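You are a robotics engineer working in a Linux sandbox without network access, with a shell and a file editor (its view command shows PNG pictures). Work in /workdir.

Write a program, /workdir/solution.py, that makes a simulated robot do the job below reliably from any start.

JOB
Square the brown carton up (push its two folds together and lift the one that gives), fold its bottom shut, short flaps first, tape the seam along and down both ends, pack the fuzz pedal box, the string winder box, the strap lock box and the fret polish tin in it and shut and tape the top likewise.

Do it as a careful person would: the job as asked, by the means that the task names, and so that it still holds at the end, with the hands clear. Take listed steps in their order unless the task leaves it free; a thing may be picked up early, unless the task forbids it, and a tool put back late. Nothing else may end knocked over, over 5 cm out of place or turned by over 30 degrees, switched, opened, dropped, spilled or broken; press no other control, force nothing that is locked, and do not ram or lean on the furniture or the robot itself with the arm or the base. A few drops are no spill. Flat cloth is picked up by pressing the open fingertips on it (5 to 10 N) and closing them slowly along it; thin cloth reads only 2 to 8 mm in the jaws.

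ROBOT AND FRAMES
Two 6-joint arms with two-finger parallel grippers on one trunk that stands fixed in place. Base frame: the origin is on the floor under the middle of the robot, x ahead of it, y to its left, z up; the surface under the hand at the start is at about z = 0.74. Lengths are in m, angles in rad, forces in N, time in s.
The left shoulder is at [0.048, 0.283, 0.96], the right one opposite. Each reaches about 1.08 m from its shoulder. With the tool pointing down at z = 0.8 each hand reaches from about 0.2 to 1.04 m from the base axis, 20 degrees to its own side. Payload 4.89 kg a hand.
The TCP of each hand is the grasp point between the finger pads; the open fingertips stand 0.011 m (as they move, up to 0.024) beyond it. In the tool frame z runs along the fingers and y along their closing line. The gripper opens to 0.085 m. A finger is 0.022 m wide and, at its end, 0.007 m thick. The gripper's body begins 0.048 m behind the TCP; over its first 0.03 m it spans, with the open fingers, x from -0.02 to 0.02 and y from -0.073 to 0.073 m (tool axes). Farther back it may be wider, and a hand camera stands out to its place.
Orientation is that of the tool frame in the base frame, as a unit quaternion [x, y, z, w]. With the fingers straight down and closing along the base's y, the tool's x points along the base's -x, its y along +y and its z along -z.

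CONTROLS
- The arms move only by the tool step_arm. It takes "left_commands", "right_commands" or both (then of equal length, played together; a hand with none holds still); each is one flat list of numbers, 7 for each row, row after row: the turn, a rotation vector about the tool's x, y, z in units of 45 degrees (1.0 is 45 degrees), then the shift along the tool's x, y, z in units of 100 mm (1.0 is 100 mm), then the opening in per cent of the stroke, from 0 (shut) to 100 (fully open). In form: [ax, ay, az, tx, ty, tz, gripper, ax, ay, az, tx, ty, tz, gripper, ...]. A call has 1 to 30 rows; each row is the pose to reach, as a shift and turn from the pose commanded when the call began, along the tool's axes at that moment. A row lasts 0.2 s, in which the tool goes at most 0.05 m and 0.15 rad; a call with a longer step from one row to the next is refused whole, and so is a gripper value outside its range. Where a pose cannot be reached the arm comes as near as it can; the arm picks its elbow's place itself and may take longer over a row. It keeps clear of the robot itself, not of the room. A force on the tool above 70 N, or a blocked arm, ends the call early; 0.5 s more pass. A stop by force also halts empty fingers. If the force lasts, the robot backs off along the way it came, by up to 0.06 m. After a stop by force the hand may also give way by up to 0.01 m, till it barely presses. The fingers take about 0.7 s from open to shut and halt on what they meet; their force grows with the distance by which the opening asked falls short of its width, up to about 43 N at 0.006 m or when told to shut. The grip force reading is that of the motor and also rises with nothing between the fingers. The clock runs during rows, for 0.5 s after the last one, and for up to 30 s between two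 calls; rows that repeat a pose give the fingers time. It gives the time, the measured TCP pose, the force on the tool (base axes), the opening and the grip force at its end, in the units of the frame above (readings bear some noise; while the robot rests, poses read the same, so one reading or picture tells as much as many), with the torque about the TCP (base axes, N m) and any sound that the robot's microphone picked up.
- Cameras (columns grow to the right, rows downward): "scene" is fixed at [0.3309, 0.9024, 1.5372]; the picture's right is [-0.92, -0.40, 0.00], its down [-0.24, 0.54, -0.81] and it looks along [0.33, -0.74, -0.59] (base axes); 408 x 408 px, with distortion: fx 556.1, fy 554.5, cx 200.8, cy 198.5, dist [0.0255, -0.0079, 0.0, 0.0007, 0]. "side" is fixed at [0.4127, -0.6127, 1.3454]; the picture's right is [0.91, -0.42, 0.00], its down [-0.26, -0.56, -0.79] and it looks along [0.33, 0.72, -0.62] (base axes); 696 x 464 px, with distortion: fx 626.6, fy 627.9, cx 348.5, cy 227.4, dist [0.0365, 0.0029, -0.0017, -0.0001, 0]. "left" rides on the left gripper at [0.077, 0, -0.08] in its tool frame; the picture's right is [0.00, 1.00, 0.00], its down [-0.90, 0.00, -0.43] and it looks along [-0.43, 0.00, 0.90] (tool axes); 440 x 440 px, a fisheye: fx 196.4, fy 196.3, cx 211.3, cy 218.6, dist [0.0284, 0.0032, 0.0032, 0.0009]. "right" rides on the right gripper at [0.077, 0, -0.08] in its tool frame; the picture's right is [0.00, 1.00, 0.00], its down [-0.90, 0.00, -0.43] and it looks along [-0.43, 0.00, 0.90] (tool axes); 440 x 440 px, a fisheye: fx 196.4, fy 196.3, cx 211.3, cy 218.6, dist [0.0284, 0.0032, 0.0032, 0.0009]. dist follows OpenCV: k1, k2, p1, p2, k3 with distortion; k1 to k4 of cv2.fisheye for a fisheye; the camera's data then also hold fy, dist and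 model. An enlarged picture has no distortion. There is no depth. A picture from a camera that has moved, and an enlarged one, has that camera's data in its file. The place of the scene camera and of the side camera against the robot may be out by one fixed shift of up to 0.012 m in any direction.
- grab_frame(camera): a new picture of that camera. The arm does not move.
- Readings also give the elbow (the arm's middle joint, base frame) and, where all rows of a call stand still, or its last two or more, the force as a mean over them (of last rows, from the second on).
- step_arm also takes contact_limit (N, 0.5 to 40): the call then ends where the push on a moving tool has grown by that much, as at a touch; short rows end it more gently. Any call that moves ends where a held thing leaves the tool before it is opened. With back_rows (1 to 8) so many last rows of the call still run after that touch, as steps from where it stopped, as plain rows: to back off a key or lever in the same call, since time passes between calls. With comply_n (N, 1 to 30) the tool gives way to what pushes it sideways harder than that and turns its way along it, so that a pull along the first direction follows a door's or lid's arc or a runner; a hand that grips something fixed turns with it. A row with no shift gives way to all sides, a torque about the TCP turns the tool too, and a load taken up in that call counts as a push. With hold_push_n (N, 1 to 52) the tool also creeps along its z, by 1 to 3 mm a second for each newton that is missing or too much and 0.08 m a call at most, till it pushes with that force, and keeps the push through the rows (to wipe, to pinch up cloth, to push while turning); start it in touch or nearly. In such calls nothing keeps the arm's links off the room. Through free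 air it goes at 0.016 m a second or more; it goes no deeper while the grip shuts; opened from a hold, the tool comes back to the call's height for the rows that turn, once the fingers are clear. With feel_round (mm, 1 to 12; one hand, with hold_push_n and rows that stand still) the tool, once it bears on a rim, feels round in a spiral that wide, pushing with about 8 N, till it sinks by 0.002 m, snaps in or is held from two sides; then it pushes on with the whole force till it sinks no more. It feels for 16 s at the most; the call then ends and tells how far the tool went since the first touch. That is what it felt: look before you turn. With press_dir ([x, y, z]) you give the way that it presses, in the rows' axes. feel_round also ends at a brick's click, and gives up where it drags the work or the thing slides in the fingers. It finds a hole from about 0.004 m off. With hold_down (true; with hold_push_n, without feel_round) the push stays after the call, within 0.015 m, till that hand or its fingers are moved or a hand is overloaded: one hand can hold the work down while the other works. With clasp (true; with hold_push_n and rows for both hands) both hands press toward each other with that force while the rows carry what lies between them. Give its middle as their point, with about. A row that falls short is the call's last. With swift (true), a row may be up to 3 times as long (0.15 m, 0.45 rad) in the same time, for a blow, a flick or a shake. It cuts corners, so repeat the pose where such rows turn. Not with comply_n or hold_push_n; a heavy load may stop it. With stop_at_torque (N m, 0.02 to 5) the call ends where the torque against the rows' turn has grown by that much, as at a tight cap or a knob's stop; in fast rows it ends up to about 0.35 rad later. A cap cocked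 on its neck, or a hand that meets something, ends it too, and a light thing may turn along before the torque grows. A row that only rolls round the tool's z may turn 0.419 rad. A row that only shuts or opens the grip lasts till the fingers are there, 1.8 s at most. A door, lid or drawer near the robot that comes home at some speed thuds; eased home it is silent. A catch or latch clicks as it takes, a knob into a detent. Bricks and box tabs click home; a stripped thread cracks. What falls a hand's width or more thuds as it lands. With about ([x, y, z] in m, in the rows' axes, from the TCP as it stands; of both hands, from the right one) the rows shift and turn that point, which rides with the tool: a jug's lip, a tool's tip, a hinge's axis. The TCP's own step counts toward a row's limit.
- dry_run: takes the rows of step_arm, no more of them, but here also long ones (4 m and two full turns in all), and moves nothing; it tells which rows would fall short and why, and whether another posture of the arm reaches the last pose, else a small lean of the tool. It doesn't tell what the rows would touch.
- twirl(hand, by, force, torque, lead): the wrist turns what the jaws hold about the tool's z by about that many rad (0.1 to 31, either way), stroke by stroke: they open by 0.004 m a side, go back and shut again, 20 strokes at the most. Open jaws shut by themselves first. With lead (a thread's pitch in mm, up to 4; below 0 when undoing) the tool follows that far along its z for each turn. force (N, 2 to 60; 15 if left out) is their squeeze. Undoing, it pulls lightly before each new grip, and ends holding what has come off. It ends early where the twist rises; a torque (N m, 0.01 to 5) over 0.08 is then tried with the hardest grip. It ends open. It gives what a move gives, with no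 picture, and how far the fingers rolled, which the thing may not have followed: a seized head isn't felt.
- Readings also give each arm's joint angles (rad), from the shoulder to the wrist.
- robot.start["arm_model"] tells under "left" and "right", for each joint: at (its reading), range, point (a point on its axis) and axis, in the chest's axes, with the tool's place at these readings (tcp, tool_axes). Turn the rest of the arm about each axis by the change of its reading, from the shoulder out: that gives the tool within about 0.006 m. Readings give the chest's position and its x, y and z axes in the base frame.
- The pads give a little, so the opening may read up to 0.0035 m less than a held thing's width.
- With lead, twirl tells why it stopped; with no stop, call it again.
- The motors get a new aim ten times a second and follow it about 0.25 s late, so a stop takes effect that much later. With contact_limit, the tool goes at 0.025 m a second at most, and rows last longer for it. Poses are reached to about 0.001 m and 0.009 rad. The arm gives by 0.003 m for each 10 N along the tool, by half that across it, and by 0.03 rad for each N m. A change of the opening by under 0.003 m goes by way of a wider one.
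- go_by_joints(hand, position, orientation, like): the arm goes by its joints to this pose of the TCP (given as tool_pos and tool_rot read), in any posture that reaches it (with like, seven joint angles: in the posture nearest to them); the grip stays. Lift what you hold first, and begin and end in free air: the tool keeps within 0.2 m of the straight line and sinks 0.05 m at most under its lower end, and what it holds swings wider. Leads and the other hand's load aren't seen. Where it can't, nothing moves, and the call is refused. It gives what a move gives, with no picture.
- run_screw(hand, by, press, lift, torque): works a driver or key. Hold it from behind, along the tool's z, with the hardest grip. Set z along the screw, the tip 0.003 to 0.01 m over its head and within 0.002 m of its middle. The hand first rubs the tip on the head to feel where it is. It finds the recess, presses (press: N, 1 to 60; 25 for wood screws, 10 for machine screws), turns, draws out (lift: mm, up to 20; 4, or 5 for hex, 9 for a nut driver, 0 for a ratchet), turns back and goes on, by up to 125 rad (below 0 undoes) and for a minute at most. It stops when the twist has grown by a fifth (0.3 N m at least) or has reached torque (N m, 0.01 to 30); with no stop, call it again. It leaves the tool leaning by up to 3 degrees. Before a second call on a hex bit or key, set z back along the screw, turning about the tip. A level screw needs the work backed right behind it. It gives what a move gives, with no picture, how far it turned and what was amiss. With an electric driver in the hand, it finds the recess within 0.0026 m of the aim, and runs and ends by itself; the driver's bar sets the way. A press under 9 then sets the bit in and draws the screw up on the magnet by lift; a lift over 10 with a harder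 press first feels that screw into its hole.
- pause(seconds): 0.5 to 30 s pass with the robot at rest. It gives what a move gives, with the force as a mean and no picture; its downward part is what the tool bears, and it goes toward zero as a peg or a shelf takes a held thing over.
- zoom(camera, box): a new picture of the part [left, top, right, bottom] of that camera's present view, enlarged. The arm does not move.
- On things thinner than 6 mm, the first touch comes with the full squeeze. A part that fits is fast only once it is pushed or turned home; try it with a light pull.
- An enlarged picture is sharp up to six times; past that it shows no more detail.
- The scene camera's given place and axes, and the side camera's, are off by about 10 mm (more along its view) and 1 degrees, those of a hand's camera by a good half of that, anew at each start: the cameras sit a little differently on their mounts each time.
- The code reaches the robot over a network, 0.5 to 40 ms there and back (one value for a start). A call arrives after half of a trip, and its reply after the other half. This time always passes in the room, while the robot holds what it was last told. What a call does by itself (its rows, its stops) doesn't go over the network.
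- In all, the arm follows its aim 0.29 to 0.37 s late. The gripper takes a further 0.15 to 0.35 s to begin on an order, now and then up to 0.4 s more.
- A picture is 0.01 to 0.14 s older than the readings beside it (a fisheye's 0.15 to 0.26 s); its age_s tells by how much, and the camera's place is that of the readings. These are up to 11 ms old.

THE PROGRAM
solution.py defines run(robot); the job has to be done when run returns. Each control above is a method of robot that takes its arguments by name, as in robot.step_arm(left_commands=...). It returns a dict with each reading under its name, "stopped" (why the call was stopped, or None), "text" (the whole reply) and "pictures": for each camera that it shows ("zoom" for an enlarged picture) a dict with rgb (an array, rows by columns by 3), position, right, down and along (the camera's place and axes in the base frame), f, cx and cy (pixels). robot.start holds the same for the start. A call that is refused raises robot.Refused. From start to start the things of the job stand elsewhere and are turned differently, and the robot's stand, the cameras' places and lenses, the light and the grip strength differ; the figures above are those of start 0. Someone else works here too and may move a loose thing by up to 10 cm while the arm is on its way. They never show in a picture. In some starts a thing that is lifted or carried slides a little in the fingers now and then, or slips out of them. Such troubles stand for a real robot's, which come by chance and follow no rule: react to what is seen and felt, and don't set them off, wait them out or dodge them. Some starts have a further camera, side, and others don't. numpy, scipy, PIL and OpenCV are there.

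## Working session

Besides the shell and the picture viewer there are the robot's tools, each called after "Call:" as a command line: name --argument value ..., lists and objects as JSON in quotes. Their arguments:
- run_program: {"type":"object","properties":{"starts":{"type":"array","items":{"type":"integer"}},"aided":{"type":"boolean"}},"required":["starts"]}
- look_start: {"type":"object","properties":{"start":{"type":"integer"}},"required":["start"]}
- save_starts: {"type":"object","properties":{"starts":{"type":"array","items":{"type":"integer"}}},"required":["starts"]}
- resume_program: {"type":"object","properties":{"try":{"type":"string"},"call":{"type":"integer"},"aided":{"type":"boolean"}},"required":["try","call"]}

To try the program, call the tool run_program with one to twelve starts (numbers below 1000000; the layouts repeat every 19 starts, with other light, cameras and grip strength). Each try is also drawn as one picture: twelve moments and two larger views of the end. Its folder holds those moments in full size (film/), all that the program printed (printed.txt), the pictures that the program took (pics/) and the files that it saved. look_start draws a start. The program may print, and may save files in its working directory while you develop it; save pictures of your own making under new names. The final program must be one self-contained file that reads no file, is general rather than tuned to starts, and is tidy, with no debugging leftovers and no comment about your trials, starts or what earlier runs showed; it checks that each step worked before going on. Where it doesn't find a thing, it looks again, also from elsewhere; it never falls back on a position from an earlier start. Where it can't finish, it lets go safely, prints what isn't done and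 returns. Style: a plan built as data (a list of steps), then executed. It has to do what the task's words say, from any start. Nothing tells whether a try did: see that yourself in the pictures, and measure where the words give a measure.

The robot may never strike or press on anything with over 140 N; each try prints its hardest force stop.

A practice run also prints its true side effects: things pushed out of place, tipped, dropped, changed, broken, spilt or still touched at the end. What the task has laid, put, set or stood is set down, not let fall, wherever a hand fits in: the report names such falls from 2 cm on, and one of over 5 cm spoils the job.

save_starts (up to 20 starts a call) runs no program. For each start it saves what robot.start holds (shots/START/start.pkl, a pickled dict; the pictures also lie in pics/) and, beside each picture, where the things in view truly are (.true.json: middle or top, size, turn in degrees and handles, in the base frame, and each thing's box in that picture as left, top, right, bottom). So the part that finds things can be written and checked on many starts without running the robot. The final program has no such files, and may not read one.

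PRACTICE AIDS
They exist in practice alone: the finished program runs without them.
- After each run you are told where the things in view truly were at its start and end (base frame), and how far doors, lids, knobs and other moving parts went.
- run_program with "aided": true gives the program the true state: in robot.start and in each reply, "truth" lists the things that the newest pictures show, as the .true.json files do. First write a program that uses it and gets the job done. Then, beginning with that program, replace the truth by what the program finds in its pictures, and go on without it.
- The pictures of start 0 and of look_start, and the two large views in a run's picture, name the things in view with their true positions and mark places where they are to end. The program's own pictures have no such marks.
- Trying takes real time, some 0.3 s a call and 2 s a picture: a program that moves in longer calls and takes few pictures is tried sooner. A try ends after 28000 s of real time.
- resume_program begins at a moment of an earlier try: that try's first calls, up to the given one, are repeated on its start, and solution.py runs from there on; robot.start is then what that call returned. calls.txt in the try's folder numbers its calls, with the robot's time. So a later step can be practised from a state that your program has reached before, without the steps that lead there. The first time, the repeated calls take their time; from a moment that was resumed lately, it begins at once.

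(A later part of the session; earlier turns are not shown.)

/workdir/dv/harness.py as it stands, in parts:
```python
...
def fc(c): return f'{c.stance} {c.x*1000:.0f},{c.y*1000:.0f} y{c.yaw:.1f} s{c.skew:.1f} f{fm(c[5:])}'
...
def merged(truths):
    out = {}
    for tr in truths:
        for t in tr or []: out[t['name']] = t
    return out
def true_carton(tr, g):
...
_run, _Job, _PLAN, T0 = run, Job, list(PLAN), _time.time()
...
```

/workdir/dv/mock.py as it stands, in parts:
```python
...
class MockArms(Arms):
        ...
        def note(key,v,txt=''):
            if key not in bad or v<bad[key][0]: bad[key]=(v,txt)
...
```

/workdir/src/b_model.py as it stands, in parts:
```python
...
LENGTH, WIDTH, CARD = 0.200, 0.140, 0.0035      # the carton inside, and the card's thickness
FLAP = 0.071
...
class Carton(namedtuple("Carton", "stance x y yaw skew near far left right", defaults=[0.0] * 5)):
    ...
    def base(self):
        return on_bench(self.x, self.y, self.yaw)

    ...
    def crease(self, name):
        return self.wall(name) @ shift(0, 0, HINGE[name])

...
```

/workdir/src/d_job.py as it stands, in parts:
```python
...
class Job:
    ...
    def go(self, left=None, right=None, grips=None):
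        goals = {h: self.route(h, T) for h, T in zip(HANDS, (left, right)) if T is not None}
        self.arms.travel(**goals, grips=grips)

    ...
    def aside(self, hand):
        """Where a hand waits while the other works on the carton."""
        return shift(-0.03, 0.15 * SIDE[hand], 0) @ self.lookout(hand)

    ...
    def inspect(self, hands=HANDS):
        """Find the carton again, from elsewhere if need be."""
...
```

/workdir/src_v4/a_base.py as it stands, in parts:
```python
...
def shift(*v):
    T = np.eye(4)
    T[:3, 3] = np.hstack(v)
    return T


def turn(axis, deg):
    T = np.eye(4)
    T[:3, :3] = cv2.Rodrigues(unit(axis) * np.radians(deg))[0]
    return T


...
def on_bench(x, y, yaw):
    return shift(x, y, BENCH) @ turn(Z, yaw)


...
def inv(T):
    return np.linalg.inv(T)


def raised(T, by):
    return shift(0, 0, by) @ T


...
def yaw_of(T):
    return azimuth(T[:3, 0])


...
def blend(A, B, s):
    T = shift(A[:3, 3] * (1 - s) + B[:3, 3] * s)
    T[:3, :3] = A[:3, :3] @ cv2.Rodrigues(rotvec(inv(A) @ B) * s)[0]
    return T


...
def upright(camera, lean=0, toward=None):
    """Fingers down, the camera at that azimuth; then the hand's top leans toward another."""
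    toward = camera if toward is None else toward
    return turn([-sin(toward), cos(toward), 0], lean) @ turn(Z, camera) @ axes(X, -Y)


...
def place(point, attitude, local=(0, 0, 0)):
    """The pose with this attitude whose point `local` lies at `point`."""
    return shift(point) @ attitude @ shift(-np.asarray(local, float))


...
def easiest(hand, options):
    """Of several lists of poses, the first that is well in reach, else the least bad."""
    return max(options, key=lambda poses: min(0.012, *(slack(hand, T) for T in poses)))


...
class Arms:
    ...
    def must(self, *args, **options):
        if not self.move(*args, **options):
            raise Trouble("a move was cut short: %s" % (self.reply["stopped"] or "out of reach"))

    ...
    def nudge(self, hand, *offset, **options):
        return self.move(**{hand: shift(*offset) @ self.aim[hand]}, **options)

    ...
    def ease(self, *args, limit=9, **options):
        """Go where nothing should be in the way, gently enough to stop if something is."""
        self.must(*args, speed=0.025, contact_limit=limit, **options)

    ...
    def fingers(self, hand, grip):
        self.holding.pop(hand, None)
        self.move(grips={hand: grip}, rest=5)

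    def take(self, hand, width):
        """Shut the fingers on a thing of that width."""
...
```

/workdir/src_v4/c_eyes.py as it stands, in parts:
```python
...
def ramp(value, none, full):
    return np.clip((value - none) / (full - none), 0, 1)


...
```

Call:
run_program --starts '[191,202]' --aided true

```text
start 191: the program ran to its end; ended at 322 s after 103 calls; force stops 0; side effects: none; picture: runs/058_start191/film.png
truly, at the start (base frame, m): brown carton middle [0.863, -0.08, 0.742], turned -90.0 degrees; fuzz pedal box middle [0.797, 0.112, 0.761], turned -80.0 degrees; brown carton inside top [0.818, -0.08, 0.813], turned -90.0 degrees; string winder box middle [0.946, 0.247, 0.755], turned -16.0 degrees; strap lock box middle [0.838, 0.244, 0.753], turned -99.0 degrees; fret polish tin middle [0.924, 0.17, 0.755], turned -105.0 degrees; bridge saddle middle [0.64, 0.305, 0.749], turned -90.0 degrees; bass knob middle [0.696, 0.305, 0.749], turned -90.0 degrees; bridge saddle middle [0.64, 0.36, 0.749], turned -90.0 degrees; bridge thumb nut middle [0.696, 0.36, 0.75], turned -90.0 degrees; bridge saddle middle [0.64, 0.415, 0.749], turned -90.0 degrees; bridge thumb nut middle [0.696, 0.415, 0.75], turned -90.0 degrees; bass knob middle [0.752, 0.36, 0.749], turned -90.0 degrees; bass knob middle [0.752, 0.415, 0.749], turned -90.0 degrees; bridge saddle middle [0.64, 0.47, 0.749], turned -90.0 degrees; bridge thumb nut middle [0.696, 0.47, 0.75], turned -90.0 degrees
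truly, at the end (base frame, m): brown carton middle [0.81, -0.141, 0.861], turned 4.0 degrees; fuzz pedal box middle [0.797, 0.112, 0.761], turned -80.0 degrees; brown carton inside top [0.805, -0.069, 0.906], turned 4.0 degrees; string winder box middle [0.946, 0.247, 0.755], turned -16.0 degrees; strap lock box middle [0.838, 0.244, 0.753], turned -99.0 degrees; fret polish tin middle [0.924, 0.17, 0.755], turned -105.0 degrees; brown carton front bottom flap middle [0.81, -0.141, 0.948], turned to 0.1 degrees (shut 90.0, open 0.0); brown carton back bottom flap middle [0.833, 0.002, 0.948], turned to -1.5 degrees (shut 90.0, open 0.0); brown carton left bottom flap middle [0.719, -0.077, 0.944], turned to -1.5 degrees (shut 90.0, open 0.0); brown carton right bottom flap middle [0.922, -0.063, 0.944], turned to 1.4 degrees (shut 90.0, open 0.0); brown carton back wall middle [0.833, 0.001, 0.861], turned to 104.1 degrees (shut 90.0, open 0.0); brown carton left wall middle [0.72, -0.077, 0.861], turned to 75.9 degrees (shut 90.0, open 0.0); brown carton right wall middle [0.923, -0.063, 0.861], turned to 75.9 degrees (shut 90.0, open 0.0); brown carton front top flap middle [0.81, -0.14, 0.775], turned to 0.3 degrees (shut 90.0, open 0.0); brown carton back top flap middle [0.833, 0.0, 0.775], turned to 1.6 degrees (shut 90.0, open 0.0); brown carton left top flap middle [0.72, -0.077, 0.779], turned to 0.0 degrees (shut 90.0, open 0.0)
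truly, parts that move: brown carton back bottom flap turns from 90 (shut) to 0 (open) degrees: 0 at the start, -1.5 to 0 on the way, -1.5 at the end; brown carton right bottom flap turns from 90 (shut) to 0 (open) degrees: -0 at the start, -0.1 to 1.4 on the way, 1.4 at the end; brown carton right wall turns from 90 (shut) to 0 (open) degrees: 2 at the start, 2 to 131.4 on the way, 75.9 at the end; brown carton left wall turns from 90 (shut) to 0 (open) degrees: 2 at the start, 2 to 131.4 on the way, 75.9 at the end; brown carton back wall turns from 90 (shut) to 0 (open) degrees: 178 at the start, 48.6 to 178 on the way, 104.1 at the end; brown carton left top flap turns from 90 (shut) to 0 (open) degrees: 0 at the start, 0 to 0 on the way, 0 at the end; brown carton left bottom flap turns from 90 (shut) to 0 (open) degrees: 0 at the start, -1.6 to 0 on the way, -1.5 at the end; brown carton back top flap turns from 90 (shut) to 0 (open) degrees: 0 at the start, 0 to 1.6 on the way, 1.6 at the end
Stopped at 'fold the far short flap of the bottom': it did not work in three goes.
Not done: fold the far short flap of the bottom; fold the near short flap of the bottom; fold the long flaps of the bottom; take the tape gun for the bottom; tape the bottom; put the tape gun back after the bottom.

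start 202: the program ran to its end; ended at 465 s after 152 calls; force stops 0; side effects: none; picture: runs/058_start202/film.png
truly, at the start (base frame, m): brown carton middle [0.718, -0.23, 0.742], turned -88.0 degrees; fuzz pedal box middle [0.79, -0.061, 0.761], turned -15.0 degrees; brown carton inside top [0.674, -0.232, 0.813], turned -88.0 degrees; string winder box middle [0.826, 0.07, 0.755], turned 63.0 degrees; strap lock box middle [0.674, 0.029, 0.753], turned -131.0 degrees; fret polish tin middle [0.947, 0.005, 0.755], turned 91.0 degrees; bass knob middle [0.652, 0.21, 0.749], turned -90.0 degrees; bridge thumb nut middle [0.596, 0.21, 0.75], turned -90.0 degrees; bass knob middle [0.596, 0.155, 0.749], turned -90.0 degrees; bass knob middle [0.652, 0.265, 0.749], turned -90.0 degrees; bridge thumb nut middle [0.596, 0.265, 0.75], turned -90.0 degrees; thumb rest middle [0.76, 0.235, 0.749], turned 0.0 degrees; bridge saddle middle [0.54, 0.21, 0.749], turned -90.0 degrees; bridge saddle middle [0.54, 0.155, 0.749], turned -90.0 degrees; bass knob middle [0.652, 0.32, 0.749], turned -90.0 degrees; bridge saddle middle [0.54, 0.265, 0.749], turned -90.0 degrees
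truly, at the end (base frame, m): brown carton middle [0.699, -0.323, 0.861], turned -25.0 degrees; fuzz pedal box middle [0.79, -0.061, 0.761], turned -15.0 degrees; brown carton inside top [0.73, -0.258, 0.906], turned -25.0 degrees; string winder box middle [0.826, 0.07, 0.755], turned 63.0 degrees; strap lock box middle [0.674, 0.029, 0.753], turned -131.0 degrees; fret polish tin middle [0.947, 0.005, 0.755], turned 91.0 degrees; brown carton front bottom flap middle [0.714, -0.291, 0.912], turned to 90.2 degrees (shut 90.0, open 0.0); brown carton back bottom flap middle [0.746, -0.226, 0.912], turned to 90.3 degrees (shut 90.0, open 0.0); brown carton left bottom flap middle [0.67, -0.23, 0.908], turned to 89.9 degrees (shut 90.0, open 0.0); brown carton right bottom flap middle [0.79, -0.286, 0.908], turned to 89.9 degrees (shut 90.0, open 0.0); brown carton back wall middle [0.761, -0.194, 0.861], turned to 90.4 degrees (shut 90.0, open 0.0); brown carton left wall middle [0.638, -0.215, 0.861], turned to 89.6 degrees (shut 90.0, open 0.0); brown carton right wall middle [0.822, -0.302, 0.861], turned to 89.6 degrees (shut 90.0, open 0.0); brown carton front top flap middle [0.699, -0.323, 0.775], turned to 0.8 degrees (shut 90.0, open 0.0); brown carton back top flap middle [0.761, -0.194, 0.775], turned to 1.7 degrees (shut 90.0, open 0.0); brown carton left top flap middle [0.638, -0.215, 0.779], turned to -0.0 degrees (shut 90.0, open 0.0)
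truly, parts that move: brown carton back bottom flap turns from 90 (shut) to 0 (open) degrees: 0 at the start, -1.4 to 90.3 on the way, 90.3 at the end; brown carton back wall turns from 90 (shut) to 0 (open) degrees: 178 at the start, 46.5 to 178 on the way, 90.4 at the end; brown carton right bottom flap turns from 90 (shut) to 0 (open) degrees: -0 at the start, -0 to 113.1 on the way, 89.9 at the end; brown carton front bottom flap turns from 90 (shut) to 0 (open) degrees: 0 at the start, -0.6 to 90.4 on the way, 90.2 at the end; brown carton left wall turns from 90 (shut) to 0 (open) degrees: 2 at the start, 2 to 133.5 on the way, 89.6 at the end; brown carton right wall turns from 90 (shut) to 0 (open) degrees: 2 at the start, 2 to 133.5 on the way, 89.6 at the end; brown carton left top flap turns from 90 (shut) to 0 (open) degrees: 0 at the start, 0 to 0 on the way, -0 at the end; brown carton right top flap turns from 90 (shut) to 0 (open) degrees: -0 at the start, -0 to -0 on the way, 0 at the end
The carton is packed, shut and taped.
```

```bash
cd /workdir && sed -n '/== 4/,$p' runs/058_start191/log.txt | cut -c1-200; sed -n '/== 10/,$p' runs/058_start202/log.txt | cut -c1-200
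```

```text
== 4 square the carton up (201 s)
[40] go_to_:163 l(788,19,816) F(-0.1,-0.2,0.1) g34 r(784,-367,846) F(0.2,-0.2,-0.3) g26
[41] go_to_:164 l(789,21,766) F(-0.7,-0.2,1.9) g34 r(782,-369,795) F(0.0,0.1,-0.1) g26
[42] raise_:188 l(787,-12,766) F(0.8,4.4,3.4) g34 r(785,-236,900) F(1.9,-1.2,4.7) g26
[43] raise_:188 l(788,-9,766) F(-0.4,12.5,1.8) g34 r(786,-223,898) F(-3.2,-12.6,8.9) g26
[44] raise_:193 l(732,213,934) F(-0.1,0.1,0.0) g34
[45] raise_:198 r(785,-139,861) F(0.3,-0.4,1.0) g26
[46] raise_:198 r(785,-139,861) F(-0.0,-0.4,0.9) g26
      [131.4, 48.6, 131.4]
[47] raise_:200 r(786,-278,907) F(0.6,-0.6,0.5) g26
[48] inspec:68 l(762,30,1041) F(0.1,-0.1,0.2) g34 r(762,-297,1042) F(-0.0,0.3,0.2) g26
[49] inspec:68 l(762,30,1040) F(0.1,0.1,-0.1) g34 r(762,-297,1042) F(0.0,0.1,-0.1) g26
   SEEN 0.88 side 786,-113 y0.2 s3.6 f(0,0,0,0)  err(-1.7,+1.0) y+0.6 s+0.0 true f(-0,0,0,0) rms0.5 tilt0 l
== 5 stand it bottom up (295 s)
[52] tip_ov:224 l(774,42,890) F(0.6,0.4,-0.5) g51 r(776,-279,888) F(0.2,0.0,-0.6) g51
[53] tip_ov:224 l(774,42,890) F(-0.1,0.0,0.1) g51 r(776,-278,888) F(0.1,-0.2,-0.1) g51
[54] tip_ov:225 l(777,24,840) F(0.3,-0.1,-0.1) g51 r(777,-260,840) F(-0.5,0.3,1.1) g51
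[55] tip_ov:226 l(777,6,840) F(0.2,10.1,0.5) g51 r(778,-240,841) F(0.1,-9.6,0.6) g51
[56] tip_ov:230 l(834,11,888) F(0.6,9.5,-0.7) g51 r(835,-240,892) F(-0.3,-8.5,1.0) g51
[57] tip_ov:230 l(836,12,875) F(0.2,9.5,-0.1) g51 r(837,-239,880) F(-0.1,-9.2,-0.4) g51
[58] tip_ov:232 l(837,12,864) F(0.6,8.5,4.3) g52 r(837,-240,867) F(-0.5,-10.2,4.1) g52
[59] tip_ov:233 l(837,52,901) F(0.0,-0.2,-0.1) g51 r(838,-281,904) F(-0.9,-0.2,0.1) g51
[60] inspec:68 l(791,48,1135) F(-0.0,0.2,0.2) g51 r(790,-276,1135) F(0.1,-0.1,0.1) g51
   SEEN 0.78 flaps 813,-113 y-90.4 s-0.5 f(1,1,0,0)  err(-1.2,+1.1) y+0.3 s+0.3 true f(0,-0,0,0) rms0.5 tilt90 
== 6 turn the carton for taping its bottom (358 s)
[63] slide_:251 l(756,199,1133) F(0.2,-0.1,-0.1) g51 r(741,-114,1020) F(-0.1,-0.3,0.1) g38
[64] slide_:252 r(740,-113,972) F(0.3,0.4,0.4) g38
[65] slide_:253 r(740,-113,972) F(-0.0,0.1,-0.0) g4
[66] slide_:255 r(814,-186,972) F(-0.1,0.6,1.7) g4
[67] slide_:256 r(814,-186,971) F(-0.2,0.3,0.4) g26
[68] slide_:257 r(812,-183,1022) F(1.1,-0.3,0.4) g26
[69] inspec:68 l(805,47,1134) F(0.1,-0.1,-0.1) g51 r(805,-278,1133) F(0.0,0.1,0.1) g26
   SEEN 0.83 flaps 840,-118 y-12.7 s9.4 f(1,0,1,0)  err(-1.3,+1.4) y+0.3 s-0.3 true f(0,-0,0,0) rms0.5 tilt90 
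== 7 fold the far short flap of the bottom (408 s)
[72] fold_s:288 l(787,192,1137) F(-0.1,0.2,-0.0) g51
[73] ride:281 r(919,-130,1016) F(-0.1,0.2,-0.4) g0
[74] ride:283 r(928,-136,999) F(0.0,0.3,0.1) g0
    >> touch
[75] ride:284 r(868,-112,907) F(-0.4,-0.1,0.0) g0
[76] ride:284 r(873,-114,898) F(0.4,0.0,-0.1) g0
[77] fold_s:291 r(873,-114,977) F(-0.9,0.5,0.3) g0
[78] inspec:68 l(814,44,1133) F(0.3,-0.3,0.1) g51 r(818,-278,1133) F(-0.4,0.1,0.1) g0
   SEEN 0.69 flaps 833,-100 y-6.6 s11.5 f(-1,61,-1,1)  err(-1.4,+0.8) y+0.2 s-0.3 true f(-1,1,-2,0) rms0.5 tilt90 
      fold far 0
[81] fold_s:288 l(779,213,1134) F(-0.1,0.2,-0.1) g51
[82] ride:281 r(911,-105,1016) F(0.2,-0.1,0.0) g0
[83] ride:283 r(922,-108,999) F(0.1,0.2,0.8) g0
    >> touch
[84] ride:284 r(860,-89,907) F(-0.3,-1.0,-0.5) g0
[85] ride:284 r(866,-91,896) F(0.2,-0.1,0.1) g0
[86] fold_s:291 r(866,-90,976) F(-0.2,-0.3,0.6) g0
[87] inspec:68 l(808,63,1132) F(0.1,-0.3,0.1) g51 r(810,-261,1131) F(-0.2,-0.1,0.1) g0
   SEEN 0.69 flaps 831,-86 y-2.7 s12.9 f(-1,61,-1,1)  err(-1.4,+0.5) y+0.2 s+0.1 true f(-2,0,-2,0) rms0.5 tilt90 
      fold far 0
[90] fold_s:288 l(777,223,1135) F(-0.2,0.2,0.1) g51
[91] ride:281 r(911,-87,1017) F(-0.2,0.2,-0.2) g0
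[92] ride:283 r(920,-88,999) F(0.2,-0.2,-0.8) g0
    >> touch
[93] ride:284 r(858,-71,908) F(-0.3,0.3,-0.9) g0
[94] ride:284 r(863,-73,897) F(0.2,0.3,0.1) g0
[95] fold_s:291 r(861,-72,976) F(-0.2,-0.2,-0.1) g0
[96] inspec:68 l(806,77,1133) F(0.0,-0.0,-0.1) g51 r(806,-247,1134) F(-0.3,0.2,0.2) g0
   SEEN 0.32 flaps 816,-67 y6.0 s6.5 f(-5,61,3,1)  err(-5.6,+3.4) y+1.8 s-7.2 true f(-2,1,-2,0) rms0.3 tilt90 
[99] inspec:68 l(732,36,1220) F(-0.3,0.2,0.1) g51 r(732,-212,1219) F(-0.1,-0.1,-0.0) g0
   SEEN 0.65 flaps 820,-69 y4.7 s13.9 f(-2,61,-1,1)  err(-1.8,+0.9) y+0.5 s+0.2 true f(-2,1,-2,0) rms0.4 tilt90 
      fold far 0
!! Stopped at 'fold the far short flap of the bottom': it did not work in three goes.
!! Not done: fold the far short flap of the bottom; fold the near short flap of the bottom; fold the long flaps of the bottom; take the tape gun for the bottom; tape the bottom; put the tape gun back 
[102] let_go:91 l(719,48,1256) F(-0.1,0.2,-0.3) g51 r(720,-221,1255) F(0.0,0.1,1.0) g0
[103] let_go:93 l(794,95,1135) F(0.0,-0.0,-0.1) g51 r(795,-230,1134) F(0.4,-0.0,-0.1) g0
== end (581 s)
== 10 take the tape gun for the bottom (618 s)
[107] find_g:323 l(675,50,1133) F(0.1,-0.3,-0.3) g0 r(788,-611,990) F(-0.1,0.2,-0.3) g0
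      spot 0.81 0 (0.81,0.32)
   SEEN gun (728,-598) y-4 err(-0.9,-0.8) +1.3
[109] lift_g:337 r(708,-597,820) F(-0.0,0.0,0.0) g68
[110] lift_g:338 r(758,-599,771) F(1.0,0.2,0.1) g68
[111] lift_g:339 r(758,-599,771) F(-0.1,-0.2,0.4) g22
[113] lift_g:341 r(758,-599,830) F(-0.2,0.3,-4.2) g22
== 11 tape the bottom (659 s)
[114] tape:428 l(676,-236,1010) F(0.0,0.1,-0.1) g58
[115] tape:429 l(676,-235,941) F(1.5,-0.7,9.6) g60
[116] tape:430 l(677,-235,933) F(2.2,-0.6,20.4) g62
[117] tape:432 r(837,-317,1173) F(0.0,0.4,-5.1) g22
[118] tape:432 r(837,-317,1173) F(-0.0,0.0,-4.3) g22
      sag 0.8 true handle(2,0,0) sag 0.8
[120] tape:435 r(835,-315,1071) F(-0.2,-0.1,-4.4) g22
[121] tape:436 r(820,-307,1071) F(1.7,-0.3,-4.0) g22
    >> touch
      settle (-0.8,-0.0,-0.0)
[122] roll:408 r(815,-306,1070) F(4.2,-2.1,-3.2) g22
      roller (114.2,-1.0,-50.8)
[123] roll:408 r(809,-303,1105) F(3.5,-1.6,-4.2) g22
    >> heard: rip, rip
      roller (113.8,-1.8,-14.7)
[124] tape:443 r(783,-290,1132) F(0.9,-0.6,3.2) g22
    >> heard: rip
[125] roll:408 r(782,-289,1132) F(1.2,-0.3,4.0) g22
      roller (91.9,0.4,13.2)
[126] roll:408 r(788,-292,1135) F(1.3,-0.7,4.6) g22
    >> heard: rip
      roller (51.3,-0.8,13.6)
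[127] roll:408 r(761,-280,1132) F(0.6,-0.2,3.3) g22
    >> heard: rip, rip
      roller (0.7,0.1,13.7)
      settle (0.0,0.0,1.7)
[128] tape:451 l(670,-235,940) F(-0.6,0.2,-0.2) g58
    >> stopped in row 4 (left hand): the held thing left the tool; the commanded pose is now the measured one
[129] tape:451 l(666,-235,970) F(-0.4,0.1,-0.4) g58
[130] tape:451 l(665,-235,970) F(-0.2,0.3,-0.2) g58
[131] tape:452 l(758,-201,950) F(0.3,0.0,0.3) g0
[132] tape:453 l(758,-201,939) F(0.8,-0.1,-0.9) g0
[133] tape:454 l(758,-201,938) F(-2.2,0.9,20.9) g0
[134] roll:408 r(681,-242,1135) F(0.9,0.0,5.8) g22
    >> heard: rip, rip, rip
      roller (-49.5,-0.6,11.9)
[135] roll:408 r(590,-198,1125) F(0.5,-0.1,4.9) g22
    >> heard: rip, rip, rip
      roller (-92.2,-0.6,11.2)
[136] tape:457 r(489,-147,1048) F(-0.2,-0.3,-3.0) g22
[137] roll:408 r(494,-150,1050) F(-4.4,2.1,-4.2) g22
    >> heard: rip
      roller (-114.4,-0.0,-11.9)
[138] roll:408 r(495,-150,1004) F(-5.1,2.6,-3.5) g22
    >> heard: rip, rip
      roller (-114.1,0.4,-59.0)
[139] tape:465 r(513,-160,1022) F(-1.8,1.2,-4.1) g22
[140] tape:465 r(524,-165,1031) F(-3.6,1.6,-4.7) g22
[141] tape:465 r(532,-169,1037) F(-3.6,2.5,-4.0) g22
    >> heard: snap
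[142] tape:468 r(519,-162,1169) F(-0.3,-0.1,-4.5) g22
[143] tape:469 l(758,-182,974) F(0.1,0.0,0.0) g0 r(519,-312,1168) F(-0.1,-0.3,-4.2) g22
[144] inspec:68 l(705,-100,1133) F(0.2,0.0,-0.1) g0
[145] inspec:68 l(705,-100,1133) F(0.1,-0.1,0.1) g0
   SEEN 0.75 flaps 730,-258 y-25.1 s0.0 f(90,90,90,90)  err(+0.1,+0.6) y+0.2 s-0.4 true f(90,90,90,90) rms0.3 tilt90 
      taped ##########################
== 12 put the tape gun back after the bottom (944 s)
[147] put_gu:384 r(758,-602,802) F(0.1,-0.1,-4.3) g22
[148] put_gu:385 r(758,-600,771) F(-0.1,-0.1,-1.7) g22
    >> touch
[149] put_gu:386 r(758,-600,771) F(-0.0,0.1,-0.2) g60
[150] put_gu:388 r(709,-596,820) F(-0.5,0.1,-0.0) g60
!! The carton is packed, shut and taped.
[151] let_go:91 l(694,-84,1168) F(0.7,-0.3,-0.2) g0 r(680,-595,848) F(-0.1,0.1,-0.2) g60
[152] let_go:93 l(704,-97,1133) F(0.0,-0.0,0.1) g0 r(712,-419,1135) F(-0.1,0.1,-0.0) g60
== end (981 s)
```

```bash
cd /workdir && for f in runs/05[0-8]*/log.txt; do echo -n "$(basename $(dirname $f)): "; awk '/^== /{s=$2} /SEEN [01]/{ if (s==4||s==5||s==6||s==7||s==8||s==23||s==24||s==25) printf "%s:%s/%s ", s, $5,$6}' $f; echo; done; ls runs/058_start191/pics runs/058_start191/film
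```

```text
050_start1: 4:y0.6/s10.5 4:y0.6/s10.6 4:y0.6/s10.7 
050_start10: 4:y0.5/s3.2 5:y-90.3/s-0.5 6:y-23.3/s9.1 7:y-29.1/s2.5 8:y-29.2/s2.7 
050_start13: 
050_start14: 4:y-0.3/s5.6 5:y-89.5/s-0.1 6:y-12.8/s10.5 7:y-19.5/s2.5 8:y-19.5/s2.5 23:y-12.0/s-1.4 24:y-12.1/s-1.2 
050_start17: 4:y0.5/s4.1 5:y-89.5/s-0.0 6:y-17.3/s9.8 7:y-24.0/s2.5 8:y-23.9/s2.1 
050_start6: 4:y-0.1/s6.4 5:y-90.5/s-0.2 6:y-13.2/s12.1 7:y-21.3/s2.6 8:y-21.5/s2.6 23:y-12.3/s-2.7 24:y-12.2/s-2.7 
051_start1: 4:y0.6/s5.9 4:y1.2/s-1.1 5:y-90.1/s-0.1 6:y-13.0/s7.0 7:y-16.6/s2.5 8:y-16.9/s2.5 23:y-12.3/s-2.3 24:y-11.9/s-2.5 25:y-11.8/s-2.5 
051_start10: 4:y0.6/s0.0 5:y-89.6/s0.5 6:y-22.9/s6.3 7:y-26.9/s2.3 8:y-27.3/s2.4 23:y-22.3/s-2.2 24:y-22.1/s-2.3 25:y-22.1/s-2.3 
051_start12: 4:y0.5/s2.6 5:y-89.6/s0.6 6:y-23.0/s8.9 7:y-28.8/s2.3 8:y-29.2/s2.5 
051_start13: 4:y-0.2/s2.8 5:y-90.1/s-0.0 6:y-12.9/s8.8 7:y-18.2/s2.6 8:y-18.9/s2.5 23:y-12.9/s-0.2 24:y-12.2/s-0.2 25:y-12.3/s-0.4 
051_start16: 4:y0.6/s3.2 5:y-90.3/s-0.5 6:y-17.9/s8.4 7:y-22.8/s2.6 8:y-22.8/s2.6 23:y-22.8/s-2.4 24:y-22.7/s-2.5 25:y-22.6/s-2.5 
051_start17: 4:y0.5/s0.1 5:y-89.2/s0.3 6:y-22.0/s6.7 7:y-25.9/s2.4 8:y-25.8/s2.3 23:y-21.7/s-0.2 24:y-21.7/s-0.2 25:y-21.8/s-0.5 
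051_start2: 4:y-0.4/s2.6 5:y-90.0/s0.2 6:y-23.2/s6.1 7:y-26.2/s2.5 8:y-26.8/s2.6 
051_start8: 4:y0.7/s2.1 5:y-89.1/s0.0 6:y-22.6/s8.2 7:y-27.1/s2.7 8:y-27.0/s2.6 23:y-21.5/s-2.0 24:y-21.0/s-2.2 25:y-21.1/s-2.7 
052_start21: 4:y0.1/s4.0 4:y0.1/s-0.6 5:y-89.7/s-0.4 6:y-22.8/s3.6 7:y-23.6/s2.2 8:y-24.2/s2.2 23:y-22.9/s-2.4 24:y-22.2/s-2.4 25:y-22.3/s-2.4 
052_start22: 4:y0.3/s1.3 5:y-89.9/s-0.1 6:y-12.7/s8.1 7:y-18.2/s2.5 8:y-17.9/s2.4 
052_start23: 4:y0.7/s2.0 5:y-90.1/s0.3 6:y-13.3/s6.6 7:y-16.4/s2.5 8:y-16.9/s2.4 23:y-18.3/s-2.1 24:y-17.7/s-2.2 25:y-17.7/s-2.2 
052_start24: 4:y-0.8/s1.8 5:y-90.1/s-0.0 6:y-13.4/s7.9 7:y-17.6/s2.4 8:y-18.5/s2.6 23:y-13.1/s-2.6 24:y-12.5/s-2.7 25:y-12.6/s-2.7 
052_start26: 4:y-0.0/s5.2 4:y0.0/s-0.0 5:y-89.7/s0.6 6:y-13.0/s5.0 7:y-15.0/s2.7 8:y-15.3/s2.3 
052_start28: 4:y0.4/s3.5 5:y-90.2/s-0.2 6:y-13.0/s8.8 7:y-18.3/s2.5 8:y-18.4/s2.5 23:y-12.4/s-2.6 24:y-11.7/s-2.8 25:y-11.6/s-2.6 
052_start30: 
052_start31: 4:y0.5/s1.3 5:y-89.8/s0.5 6:y-23.1/s5.9 7:y-25.8/s2.7 8:y-25.8/s2.3 23:y-22.5/s0.3 24:y-21.8/s0.1 25:y-22.0/s-0.2 
052_start34: 4:y-0.2/s2.9 5:y-90.5/s-0.1 6:y-23.4/s9.4 7:y-29.6/s2.5 8:y-30.1/s2.7 23:y-23.1/s-2.5 24:y-21.9/s-2.5 25:y-22.0/s-2.5 
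052_start37: 4:y0.0/s2.5 5:y-90.1/s-0.3 6:y-13.0/s9.3 7:y-18.6/s2.7 8:y-18.5/s2.6 23:y-12.3/s2.0 24:y-11.7/s2.0 25:y-12.0/s1.9 
053_start21: 
054_start21: 
055_start22: 4:y-0.1/s1.8 5:y-90.2/s0.1 6:y-12.9/s7.7 7:y-17.5/s2.5 8:y-17.3/s2.5 23:y-12.6/s-2.5 24:y-11.9/s-2.6 25:y-12.2/s-2.7 
055_start26: 4:y-0.3/s2.9 5:y-90.5/s-0.1 6:y-13.0/s8.8 7:y-18.1/s2.8 8:y-18.5/s2.4 23:y-12.8/s-3.0 24:y-12.1/s-2.8 25:y-12.2/s-2.8 
055_start30: 4:y-0.5/s3.1 5:y-90.6/s-0.2 6:y-13.3/s10.7 7:y-20.5/s2.6 8:y-20.7/s2.6 23:y-12.7/s-2.4 24:y-12.2/s-2.5 25:y-12.1/s-2.7 
055_start38: 
055_start42: 4:y-0.6/s5.0 4:y-0.7/s0.1 5:y-91.8/s-1.8 6:y-18.6/s7.4 7:y-22.6/s2.5 8:y-23.4/s2.5 23:y-18.6/s-1.8 24:y-17.8/s-1.8 25:y-17.9/s-1.7 
055_start44: 4:y-0.0/s2.5 5:y-90.2/s0.5 6:y-13.3/s8.1 7:y-18.1/s2.5 8:y-18.7/s2.5 23:y-12.9/s-2.5 24:y-12.2/s-2.8 25:y-12.1/s-2.7 
055_start46: 4:y-0.4/s1.6 5:y-89.8/s0.6 6:y-23.5/s7.7 7:y-27.5/s2.6 8:y-27.7/s2.5 23:y-22.7/s-0.2 24:y-22.6/s-0.4 25:y-22.7/s-0.3 
055_start48: 4:y-0.6/s1.8 5:y-90.1/s-0.3 6:y-23.2/s7.5 7:y-27.6/s2.5 8:y-27.7/s2.5 23:y-22.2/s-2.3 24:y-21.1/s-2.5 25:y-20.9/s-2.5 
055_start51: 4:y-0.0/s7.6 4:y0.5/s-1.1 5:y-90.2/s-0.3 6:y-12.9/s7.4 7:y-16.9/s2.7 8:y-17.5/s2.4 23:y-12.7/s-1.4 24:y-12.3/s-1.5 25:y-12.3/s-1.5 
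055_start52: 4:y-1.3/s2.6 5:y-91.0/s-0.4 6:y-13.4/s6.3 7:y-16.5/s2.5 8:y-17.2/s2.7 23:y-13.1/s-2.6 24:y-12.4/s-2.5 25:y-12.3/s-2.7 
058_start191: 4:y0.2/s3.6 5:y-90.4/s-0.5 6:y-12.7/s9.4 7:y-6.6/s11.5 7:y-2.7/s12.9 7:y6.0/s6.5 7:y4.7/s13.9 
058_start202: 4:y0.5/s0.9 5:y-89.7/s0.4 6:y-23.3/s6.9 7:y-27.2/s2.5 8:y-27.3/s2.6 
runs/058_start191/film:
00_0s.png
01_32s.png
02_51s.png
03_75s.png
04_98s.png
05_114s.png
06_138s.png
07_159s.png
08_199s.png
09_240s.png
10_274s.png
11_322s.png

runs/058_start191/pics:
000_left.json
000_left.png
000_right.json
000_right.png
000_scene.json
000_scene.png
000_side.json
000_side.png
002_zoom.json
002_zoom.png
003_zoom.json
003_zoom.png
007_zoom.json
007_zoom.png
011_zoom.json
011_zoom.png
015_zoom.json
015_zoom.png
019_zoom.json
019_zoom.png
023_zoom.json
023_zoom.png
027_zoom.json
027_zoom.png
040_zoom.json
040_zoom.png
041_zoom.json
041_zoom.png
051_zoom.json
051_zoom.png
052_zoom.json
052_zoom.png
068_zoom.json
068_zoom.png
069_zoom.json
069_zoom.png
082_zoom.json
082_zoom.png
083_zoom.json
083_zoom.png
093_zoom.json
093_zoom.png
094_zoom.json
094_zoom.png
104_zoom.json
104_zoom.png
105_zoom.json
105_zoom.png
114_zoom.json
114_zoom.png
115_zoom.json
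115_zoom.png
125_zoom.json
125_zoom.png
126_zoom.json
126_zoom.png
128_zoom.json
128_zoom.png
129_zoom.json
129_zoom.png
```

```bash
cd /workdir && cat > /tmp/x1.py <<'EOF'

def _tr(job, tag):
    tr = merged([job.arms.reply.get('truth')]); c = true_carton(tr, job.carton)
    note(tag, c and fc(c), true_carton.note if c else '')
def _slide(self, x, y, yaw):
    arms, c = self.arms, self.carton
    self.goal, goal, options = (x, y, yaw), on_bench(x, y, yaw), []
    short = goal @ shift(-0.042 * ramp(yaw - c.yaw, 10, 50), 0, 0)
    for camera, lean in product((-90, 90), (0, 15, 30)):
        pinch = inv(c.base()) @ c.crease("right") @ turn(Y, -c.right) @ place([0, 0, FLAP - 0.012], upright(camera, lean, -90))
        options.append([blend(c.base(), short, s) @ pinch for s in np.linspace(0, 1, 7)] + [goal @ shift(d, 0, 0) @ pinch for d in (-0.028, -0.014, 0, 0.015, 0.03)])
    way = easiest("right", options)
    self.go(self.aside("left"), raised(way[0], 0.05), grips={"right": 45})
    arms.ease(right=way[0])
    arms.take("right", CARD)
    for k, T in enumerate(way):
        arms.must(right=raised(T, 0.002), speed=0.06, rate=0.4)
        s = min(1, k / 6)
        self.carton = c._replace(x=c.x + s * (x - c.x), y=c.y + s * (y - c.y), yaw=c.yaw + s * (yaw - c.yaw))
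        _tr(self, k)
    arms.fingers("right", 30)
    _tr(self, 'open')
    arms.nudge("right", 0, 0, 0.05)
_Job.slide_to = _slide
_PLAN[6] = (_PLAN[6][0], _PLAN[6][1], lambda job: job.inspect())
EOF
X=/tmp/x1.py ./mk 6 058_start191 6; grep -n "skew\|^== 6" runs/03[0-9]*/log.txt runs/04[0-9]*/log.txt | head -5; for f in runs/0[34][0-9]*/log.txt; do awk -v n=$(basename $(dirname $f)) '/^== /{s=$0} /SEEN [01]/{ if (s ~ /turn the carton for taping its bottom/) printf "%s:%s/%s ", n, $5,$6}' $f; done
```

```text
resume 058_start191 call 62
runs/037_start0/log.txt:55:== 6 turn it for taping (171 s)
runs/038_start0/log.txt:36:== 6 turn the carton for taping (153 s)
runs/046_start13/log.txt:64:== 6 turn the carton for taping (217 s)
runs/046_start15/log.txt:66:== 6 turn the carton for taping (219 s)
runs/046_start17/log.txt:63:== 6 turn the carton for taping (208 s)
047_start14:y-12.5/s10.3 047_start14:y-12.3/s10.4 047_start4:y-13.4/s10.0 048_start13:y-13.1/s8.6 048_start14:y-12.6/s7.8 
```

Call:
resume_program --try "058_start191" --call 62 --aided true

```text
start 191: the program ran to its end; ended at 241 s after 22 calls; force stops 0; side effects: none; picture: runs/059_start191/film.png
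truly, at the start (base frame, m): brown carton middle [0.863, -0.08, 0.742], turned -90.0 degrees; fuzz pedal box middle [0.797, 0.112, 0.761], turned -80.0 degrees; brown carton inside top [0.818, -0.08, 0.813], turned -90.0 degrees; string winder box middle [0.946, 0.247, 0.755], turned -16.0 degrees; strap lock box middle [0.838, 0.244, 0.753], turned -99.0 degrees; fret polish tin middle [0.924, 0.17, 0.755], turned -105.0 degrees; bridge saddle middle [0.64, 0.305, 0.749], turned -90.0 degrees; bass knob middle [0.696, 0.305, 0.749], turned -90.0 degrees; bridge saddle middle [0.64, 0.36, 0.749], turned -90.0 degrees; bridge thumb nut middle [0.696, 0.36, 0.75], turned -90.0 degrees; bridge saddle middle [0.64, 0.415, 0.749], turned -90.0 degrees; bridge thumb nut middle [0.696, 0.415, 0.75], turned -90.0 degrees; bass knob middle [0.752, 0.36, 0.749], turned -90.0 degrees; bass knob middle [0.752, 0.415, 0.749], turned -90.0 degrees; bridge saddle middle [0.64, 0.47, 0.749], turned -90.0 degrees; bridge thumb nut middle [0.696, 0.47, 0.75], turned -90.0 degrees
truly, at the end (base frame, m): brown carton middle [0.843, -0.194, 0.861], turned -13.0 degrees; fuzz pedal box middle [0.797, 0.112, 0.761], turned -80.0 degrees; brown carton inside top [0.859, -0.124, 0.906], turned -13.0 degrees; string winder box middle [0.946, 0.247, 0.755], turned -16.0 degrees; strap lock box middle [0.838, 0.244, 0.753], turned -99.0 degrees; fret polish tin middle [0.924, 0.17, 0.755], turned -105.0 degrees; brown carton front bottom flap middle [0.843, -0.195, 0.948], turned to -0.8 degrees (shut 90.0, open 0.0); brown carton back bottom flap middle [0.898, -0.062, 0.948], turned to 0.0 degrees (shut 90.0, open 0.0); brown carton left bottom flap middle [0.772, -0.105, 0.944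], turned to 0.0 degrees (shut 90.0, open 0.0); brown carton right bottom flap middle [0.97, -0.151, 0.944], turned to -0.0 degrees (shut 90.0, open 0.0); brown carton back wall middle [0.898, -0.062, 0.861], turned to 100.1 degrees (shut 90.0, open 0.0); brown carton left wall middle [0.772, -0.105, 0.861], turned to 79.9 degrees (shut 90.0, open 0.0); brown carton right wall middle [0.97, -0.151, 0.861], turned to 79.9 degrees (shut 90.0, open 0.0); brown carton front top flap middle [0.843, -0.194, 0.775], turned to 0.2 degrees (shut 90.0, open 0.0); brown carton back top flap middle [0.898, -0.062, 0.775], turned to 0.3 degrees (shut 90.0, open 0.0); brown carton left top flap middle [0.772, -0.105, 0.779], turned to 0.0 degrees (shut 90.0, open 0.0)
truly, parts that move: brown carton back bottom flap turns from 90 (shut) to 0 (open) degrees: 0 at the start, 0 to 0 on the way, 0 at the end; brown carton right bottom flap turns from 90 (shut) to 0 (open) degrees: -0 at the start, -0 to -0 on the way, -0 at the end; brown carton right wall turns from 90 (shut) to 0 (open) degrees: 2 at the start, 2 to 131.4 on the way, 79.9 at the end; brown carton left wall turns from 90 (shut) to 0 (open) degrees: 2 at the start, 2 to 131.4 on the way, 79.9 at the end; brown carton back wall turns from 90 (shut) to 0 (open) degrees: 178 at the start, 48.6 to 178 on the way, 100.1 at the end; brown carton left top flap turns from 90 (shut) to 0 (open) degrees: 0 at the start, 0 to 0 on the way, 0 at the end; brown carton left bottom flap turns from 90 (shut) to 0 (open) degrees: 0 at the start, 0 to 0 on the way, 0 at the end; brown carton back top flap turns from 90 (shut) to 0 (open) degrees: 0 at the start, 0 to 0.3 on the way, 0.3 at the end
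The carton is packed, shut and taped.
```

```bash
cd /workdir && cut -c1-200 runs/059_start191/log.txt
```

```text
== 6 turn the carton for taping its bottom (260 s)
[63] set_fo:268 l(757,199,1133) F(0.1,-0.1,-0.1) g51 r(740,-114,1020) F(0.0,0.0,0.1) g38
[64] set_fo:268 r(740,-112,972) F(0.2,0.1,-0.4) g38
[65] set_fo:268 r(740,-112,972) F(-0.0,0.1,0.0) g4
[66] set_fo:268 r(740,-113,973) F(1.0,0.7,0.6) g4
      0 flaps 811,-116 y-90.7 s0.9 f(0,-0,0,-0) rms1.3 tilt91 low{'r': 0.2, 'n': 0.0, 'f': -0.0}
[67] set_fo:268 r(739,-128,973) F(0.7,0.4,-0.3) g4
      1 flaps 810,-121 y-77.7 s5.5 f(0,-0,0,-0) rms1.1 tilt91 low{'r': 0.2, 'n': 0.0, 'f': -0.0}
[68] set_fo:268 r(740,-141,974) F(-0.9,-1.2,0.1) g4
      2 flaps 808,-120 y-64.7 s6.9 f(0,-0,0,-1) rms1.3 tilt91 low{'r': 0.2, 'n': 0.0, 'f': -0.0}
[69] set_fo:268 r(744,-153,973) F(1.0,-0.7,-0.8) g4
      3 flaps 807,-118 y-51.9 s8.0 f(0,-0,0,-0) rms1.0 tilt91 low{'r': 0.2, 'n': 0.0, 'f': -0.0}
[70] set_fo:268 r(752,-163,973) F(-0.1,-0.2,-0.1) g4
      4 flaps 806,-116 y-38.8 s8.9 f(0,-0,0,-0) rms0.9 tilt90 low{'r': 0.2, 'n': 0.0, 'f': -0.0}
[71] set_fo:268 r(761,-170,972) F(0.2,-0.3,-0.4) g4
      5 flaps 805,-112 y-26.0 s10.0 f(0,-0,0,-0) rms0.7 tilt90 low{'r': 0.2, 'n': 0.0, 'f': -0.0}
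[72] set_fo:268 r(772,-175,973) F(-0.4,0.2,-0.2) g4
      6 flaps 802,-110 y-12.9 s10.3 f(0,-0,0,-0) rms1.1 tilt91 low{'r': 0.2, 'n': 0.0, 'f': -0.0}
[73] set_fo:268 r(786,-177,973) F(0.6,0.4,-0.8) g4
      7 flaps 815,-112 y-12.8 s10.0 f(0,-0,0,-0) rms1.0 tilt90 low{'r': 0.2, 'n': 0.0, 'f': -0.0}
[74] set_fo:268 r(799,-181,973) F(0.4,-0.6,-1.2) g4
      8 flaps 828,-115 y-12.9 s10.2 f(0,-0,0,-0) rms1.1 tilt91 low{'r': 0.2, 'n': 0.0, 'f': -0.0}
[75] set_fo:268 r(814,-183,974) F(0.5,0.0,-0.3) g4
      9 flaps 843,-118 y-12.9 s9.8 f(0,-0,0,-1) rms1.4 tilt91 low{'r': 0.2, 'n': 0.0, 'f': -0.0}
[76] set_fo:268 r(828,-188,974) F(-0.6,0.4,-0.4) g4
      10 flaps 857,-123 y-12.9 s9.9 f(0,-0,0,-1) rms1.6 tilt91 low{'r': 0.2, 'n': 0.0, 'f': -0.0}
[77] set_fo:268 r(843,-191,974) F(-0.4,-0.6,0.6) g4
      11 flaps 871,-126 y-12.9 s9.9 f(0,-0,0,-1) rms1.7 tilt91 low{'r': 0.2, 'n': 0.0, 'f': -0.0}
[78] set_fo:268 r(843,-191,974) F(-0.1,-0.1,-0.0) g26
      open flaps 871,-128 y-12.9 s10.0 f(0,-0,0,-1) rms0.4 tilt90 low{'r': 0.2, 'n': 0.0, 'f': -0.0}
[79] set_fo:268 r(843,-192,1023) F(0.1,0.4,-0.3) g26
[80] inspec:68 l(807,46,1136) F(0.1,-0.2,0.1) g51 r(805,-276,1135) F(-0.1,0.1,0.1) g26
   SEEN 0.74 flaps 869,-126 y-12.5 s9.6 f(1,0,1,-0)  err(-1.7,+1.6) y+0.4 s-0.4 true f(0,-0,0,-1) rms0.4 tilt90 
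!! The carton is packed, shut and taped.
[83] let_go:91 l(794,62,1169) F(0.3,-0.8,-0.6) g51 r(795,-293,1170) F(-0.6,1.3,0.7) g26
[84] let_go:93 l(842,36,1131) F(0.2,0.1,0.2) g51 r(844,-287,1131) F(0.0,-0.1,-0.2) g26
== end (316 s)
```

```bash
cd /workdir && cat > /tmp/x1.py <<'EOF'

def _tr(job, tag):
    tr = merged([job.arms.reply.get('truth')]); c = true_carton(tr, job.carton)
    note(tag, c and fc(c), true_carton.note if c else '')
def swing_round(start, goal, p):
    pivot = shift(0, p, 0)
    A, B = start @ pivot, goal @ pivot
    corner = A @ shift(0, np.linalg.solve(np.column_stack([A[:2, 1], B[:2, 1]]), (B - A)[:2, 3])[0], 0)
    return [start] + [corner @ turn(Z, a) @ inv(pivot) for a in np.linspace(0, yaw_of(inv(start) @ goal), 7)] + [goal]
def _slide(self, x, y, yaw):
    arms, c = self.arms, self.carton
    self.goal, goal, options = (x, y, yaw), on_bench(x, y, yaw), []
    path = swing_round(c.base(), goal, 0.045)
    for camera, lean in product((-90, 90), (0, 15, 30)):
        pinch = inv(c.base()) @ c.crease("right") @ turn(Y, -c.right) @ place([0, 0, FLAP - 0.012], upright(camera, lean, -90))
        options.append([F @ pinch for F in path])
    way = easiest("right", options)
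    self.go(self.aside("left"), raised(way[0], 0.05), grips={"right": 45})
    arms.ease(right=way[0])
    arms.take("right", CARD)
    for k, T in enumerate(way):
        arms.must(right=raised(T, 0.002), speed=0.06, rate=0.4)
        self.carton = c._replace(x=path[k][0, 3], y=path[k][1, 3], yaw=yaw_of(path[k]))
        _tr(self, k)
    arms.must(right=way[-1])
    arms.fingers("right", 30)
    _tr(self, 'open')
    arms.nudge("right", 0, 0, 0.05)
_Job.slide_to = _slide
EOF
X=/tmp/x1.py ./mk 9 058_start191 6
```

```text
resume 058_start191 call 62
```

Call:
resume_program --try "058_start191" --call 62 --aided true

```text
start 191: the program ran to its end; ended at 322 s after 47 calls; force stops 0; side effects: none; picture: runs/060_start191/film.png
truly, at the start (base frame, m): brown carton middle [0.863, -0.08, 0.742], turned -90.0 degrees; fuzz pedal box middle [0.797, 0.112, 0.761], turned -80.0 degrees; brown carton inside top [0.818, -0.08, 0.813], turned -90.0 degrees; string winder box middle [0.946, 0.247, 0.755], turned -16.0 degrees; strap lock box middle [0.838, 0.244, 0.753], turned -99.0 degrees; fret polish tin middle [0.924, 0.17, 0.755], turned -105.0 degrees; bridge saddle middle [0.64, 0.305, 0.749], turned -90.0 degrees; bass knob middle [0.696, 0.305, 0.749], turned -90.0 degrees; bridge saddle middle [0.64, 0.36, 0.749], turned -90.0 degrees; bridge thumb nut middle [0.696, 0.36, 0.75], turned -90.0 degrees; bridge saddle middle [0.64, 0.415, 0.749], turned -90.0 degrees; bridge thumb nut middle [0.696, 0.415, 0.75], turned -90.0 degrees; bass knob middle [0.752, 0.36, 0.749], turned -90.0 degrees; bass knob middle [0.752, 0.415, 0.749], turned -90.0 degrees; bridge saddle middle [0.64, 0.47, 0.749], turned -90.0 degrees; bridge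 thumb nut middle [0.696, 0.47, 0.75], turned -90.0 degrees
truly, at the end (base frame, m): brown carton middle [0.806, -0.145, 0.861], turned 1.0 degrees; fuzz pedal box middle [0.797, 0.112, 0.761], turned -80.0 degrees; brown carton inside top [0.805, -0.073, 0.906], turned 1.0 degrees; string winder box middle [0.946, 0.247, 0.755], turned -16.0 degrees; strap lock box middle [0.838, 0.244, 0.753], turned -99.0 degrees; fret polish tin middle [0.924, 0.17, 0.755], turned -105.0 degrees; brown carton front bottom flap middle [0.806, -0.145, 0.948], turned to 0.2 degrees (shut 90.0, open 0.0); brown carton back bottom flap middle [0.837, -0.004, 0.948], turned to -1.5 degrees (shut 90.0, open 0.0); brown carton left bottom flap middle [0.719, -0.075, 0.944], turned to -1.5 degrees (shut 90.0, open 0.0); brown carton right bottom flap middle [0.922, -0.074, 0.944], turned to 1.4 degrees (shut 90.0, open 0.0); brown carton back wall middle [0.837, -0.005, 0.861], turned to 103.9 degrees (shut 90.0, open 0.0); brown carton left wall middle [0.72, -0.075, 0.861], turned to 76.1 degrees (shut 90.0, open 0.0); brown carton right wall middle [0.923, -0.074, 0.861], turned to 76.1 degrees (shut 90.0, open 0.0); brown carton front top flap middle [0.806, -0.144, 0.775], turned to 0.6 degrees (shut 90.0, open 0.0); brown carton back top flap middle [0.837, -0.006, 0.775], turned to 1.7 degrees (shut 90.0, open 0.0); brown carton left top flap middle [0.72, -0.075, 0.779], turned to 0.0 degrees (shut 90.0, open 0.0)
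truly, parts that move: brown carton right bottom flap turns from 90 (shut) to 0 (open) degrees: -0 at the start, -0.1 to 1.4 on the way, 1.4 at the end; brown carton left bottom flap turns from 90 (shut) to 0 (open) degrees: 0 at the start, -1.6 to 0 on the way, -1.5 at the end; brown carton front bottom flap turns from 90 (shut) to 0 (open) degrees: 0.1 at the start, -0.7 to 0.2 on the way, 0.2 at the end; brown carton back bottom flap turns from 90 (shut) to 0 (open) degrees: 0 at the start, -1.5 to 0 on the way, -1.5 at the end; brown carton right wall turns from 90 (shut) to 0 (open) degrees: 90.7 at the start, 76.1 to 90.7 on the way, 76.1 at the end; brown carton left wall turns from 90 (shut) to 0 (open) degrees: 90.7 at the start, 76.1 to 90.7 on the way, 76.1 at the end; brown carton back wall turns from 90 (shut) to 0 (open) degrees: 89.3 at the start, 89.3 to 103.9 on the way, 103.9 at the end; brown carton right top flap turns from 90 (shut) to 0 (open) degrees: -0 at the start, -0 to -0 on the way, -0 at the end
Stopped at 'fold the far short flap of the bottom': it did not work in three goes.
Not done: fold the far short flap of the bottom; fold the near short flap of the bottom; fold the long flaps of the bottom.
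```

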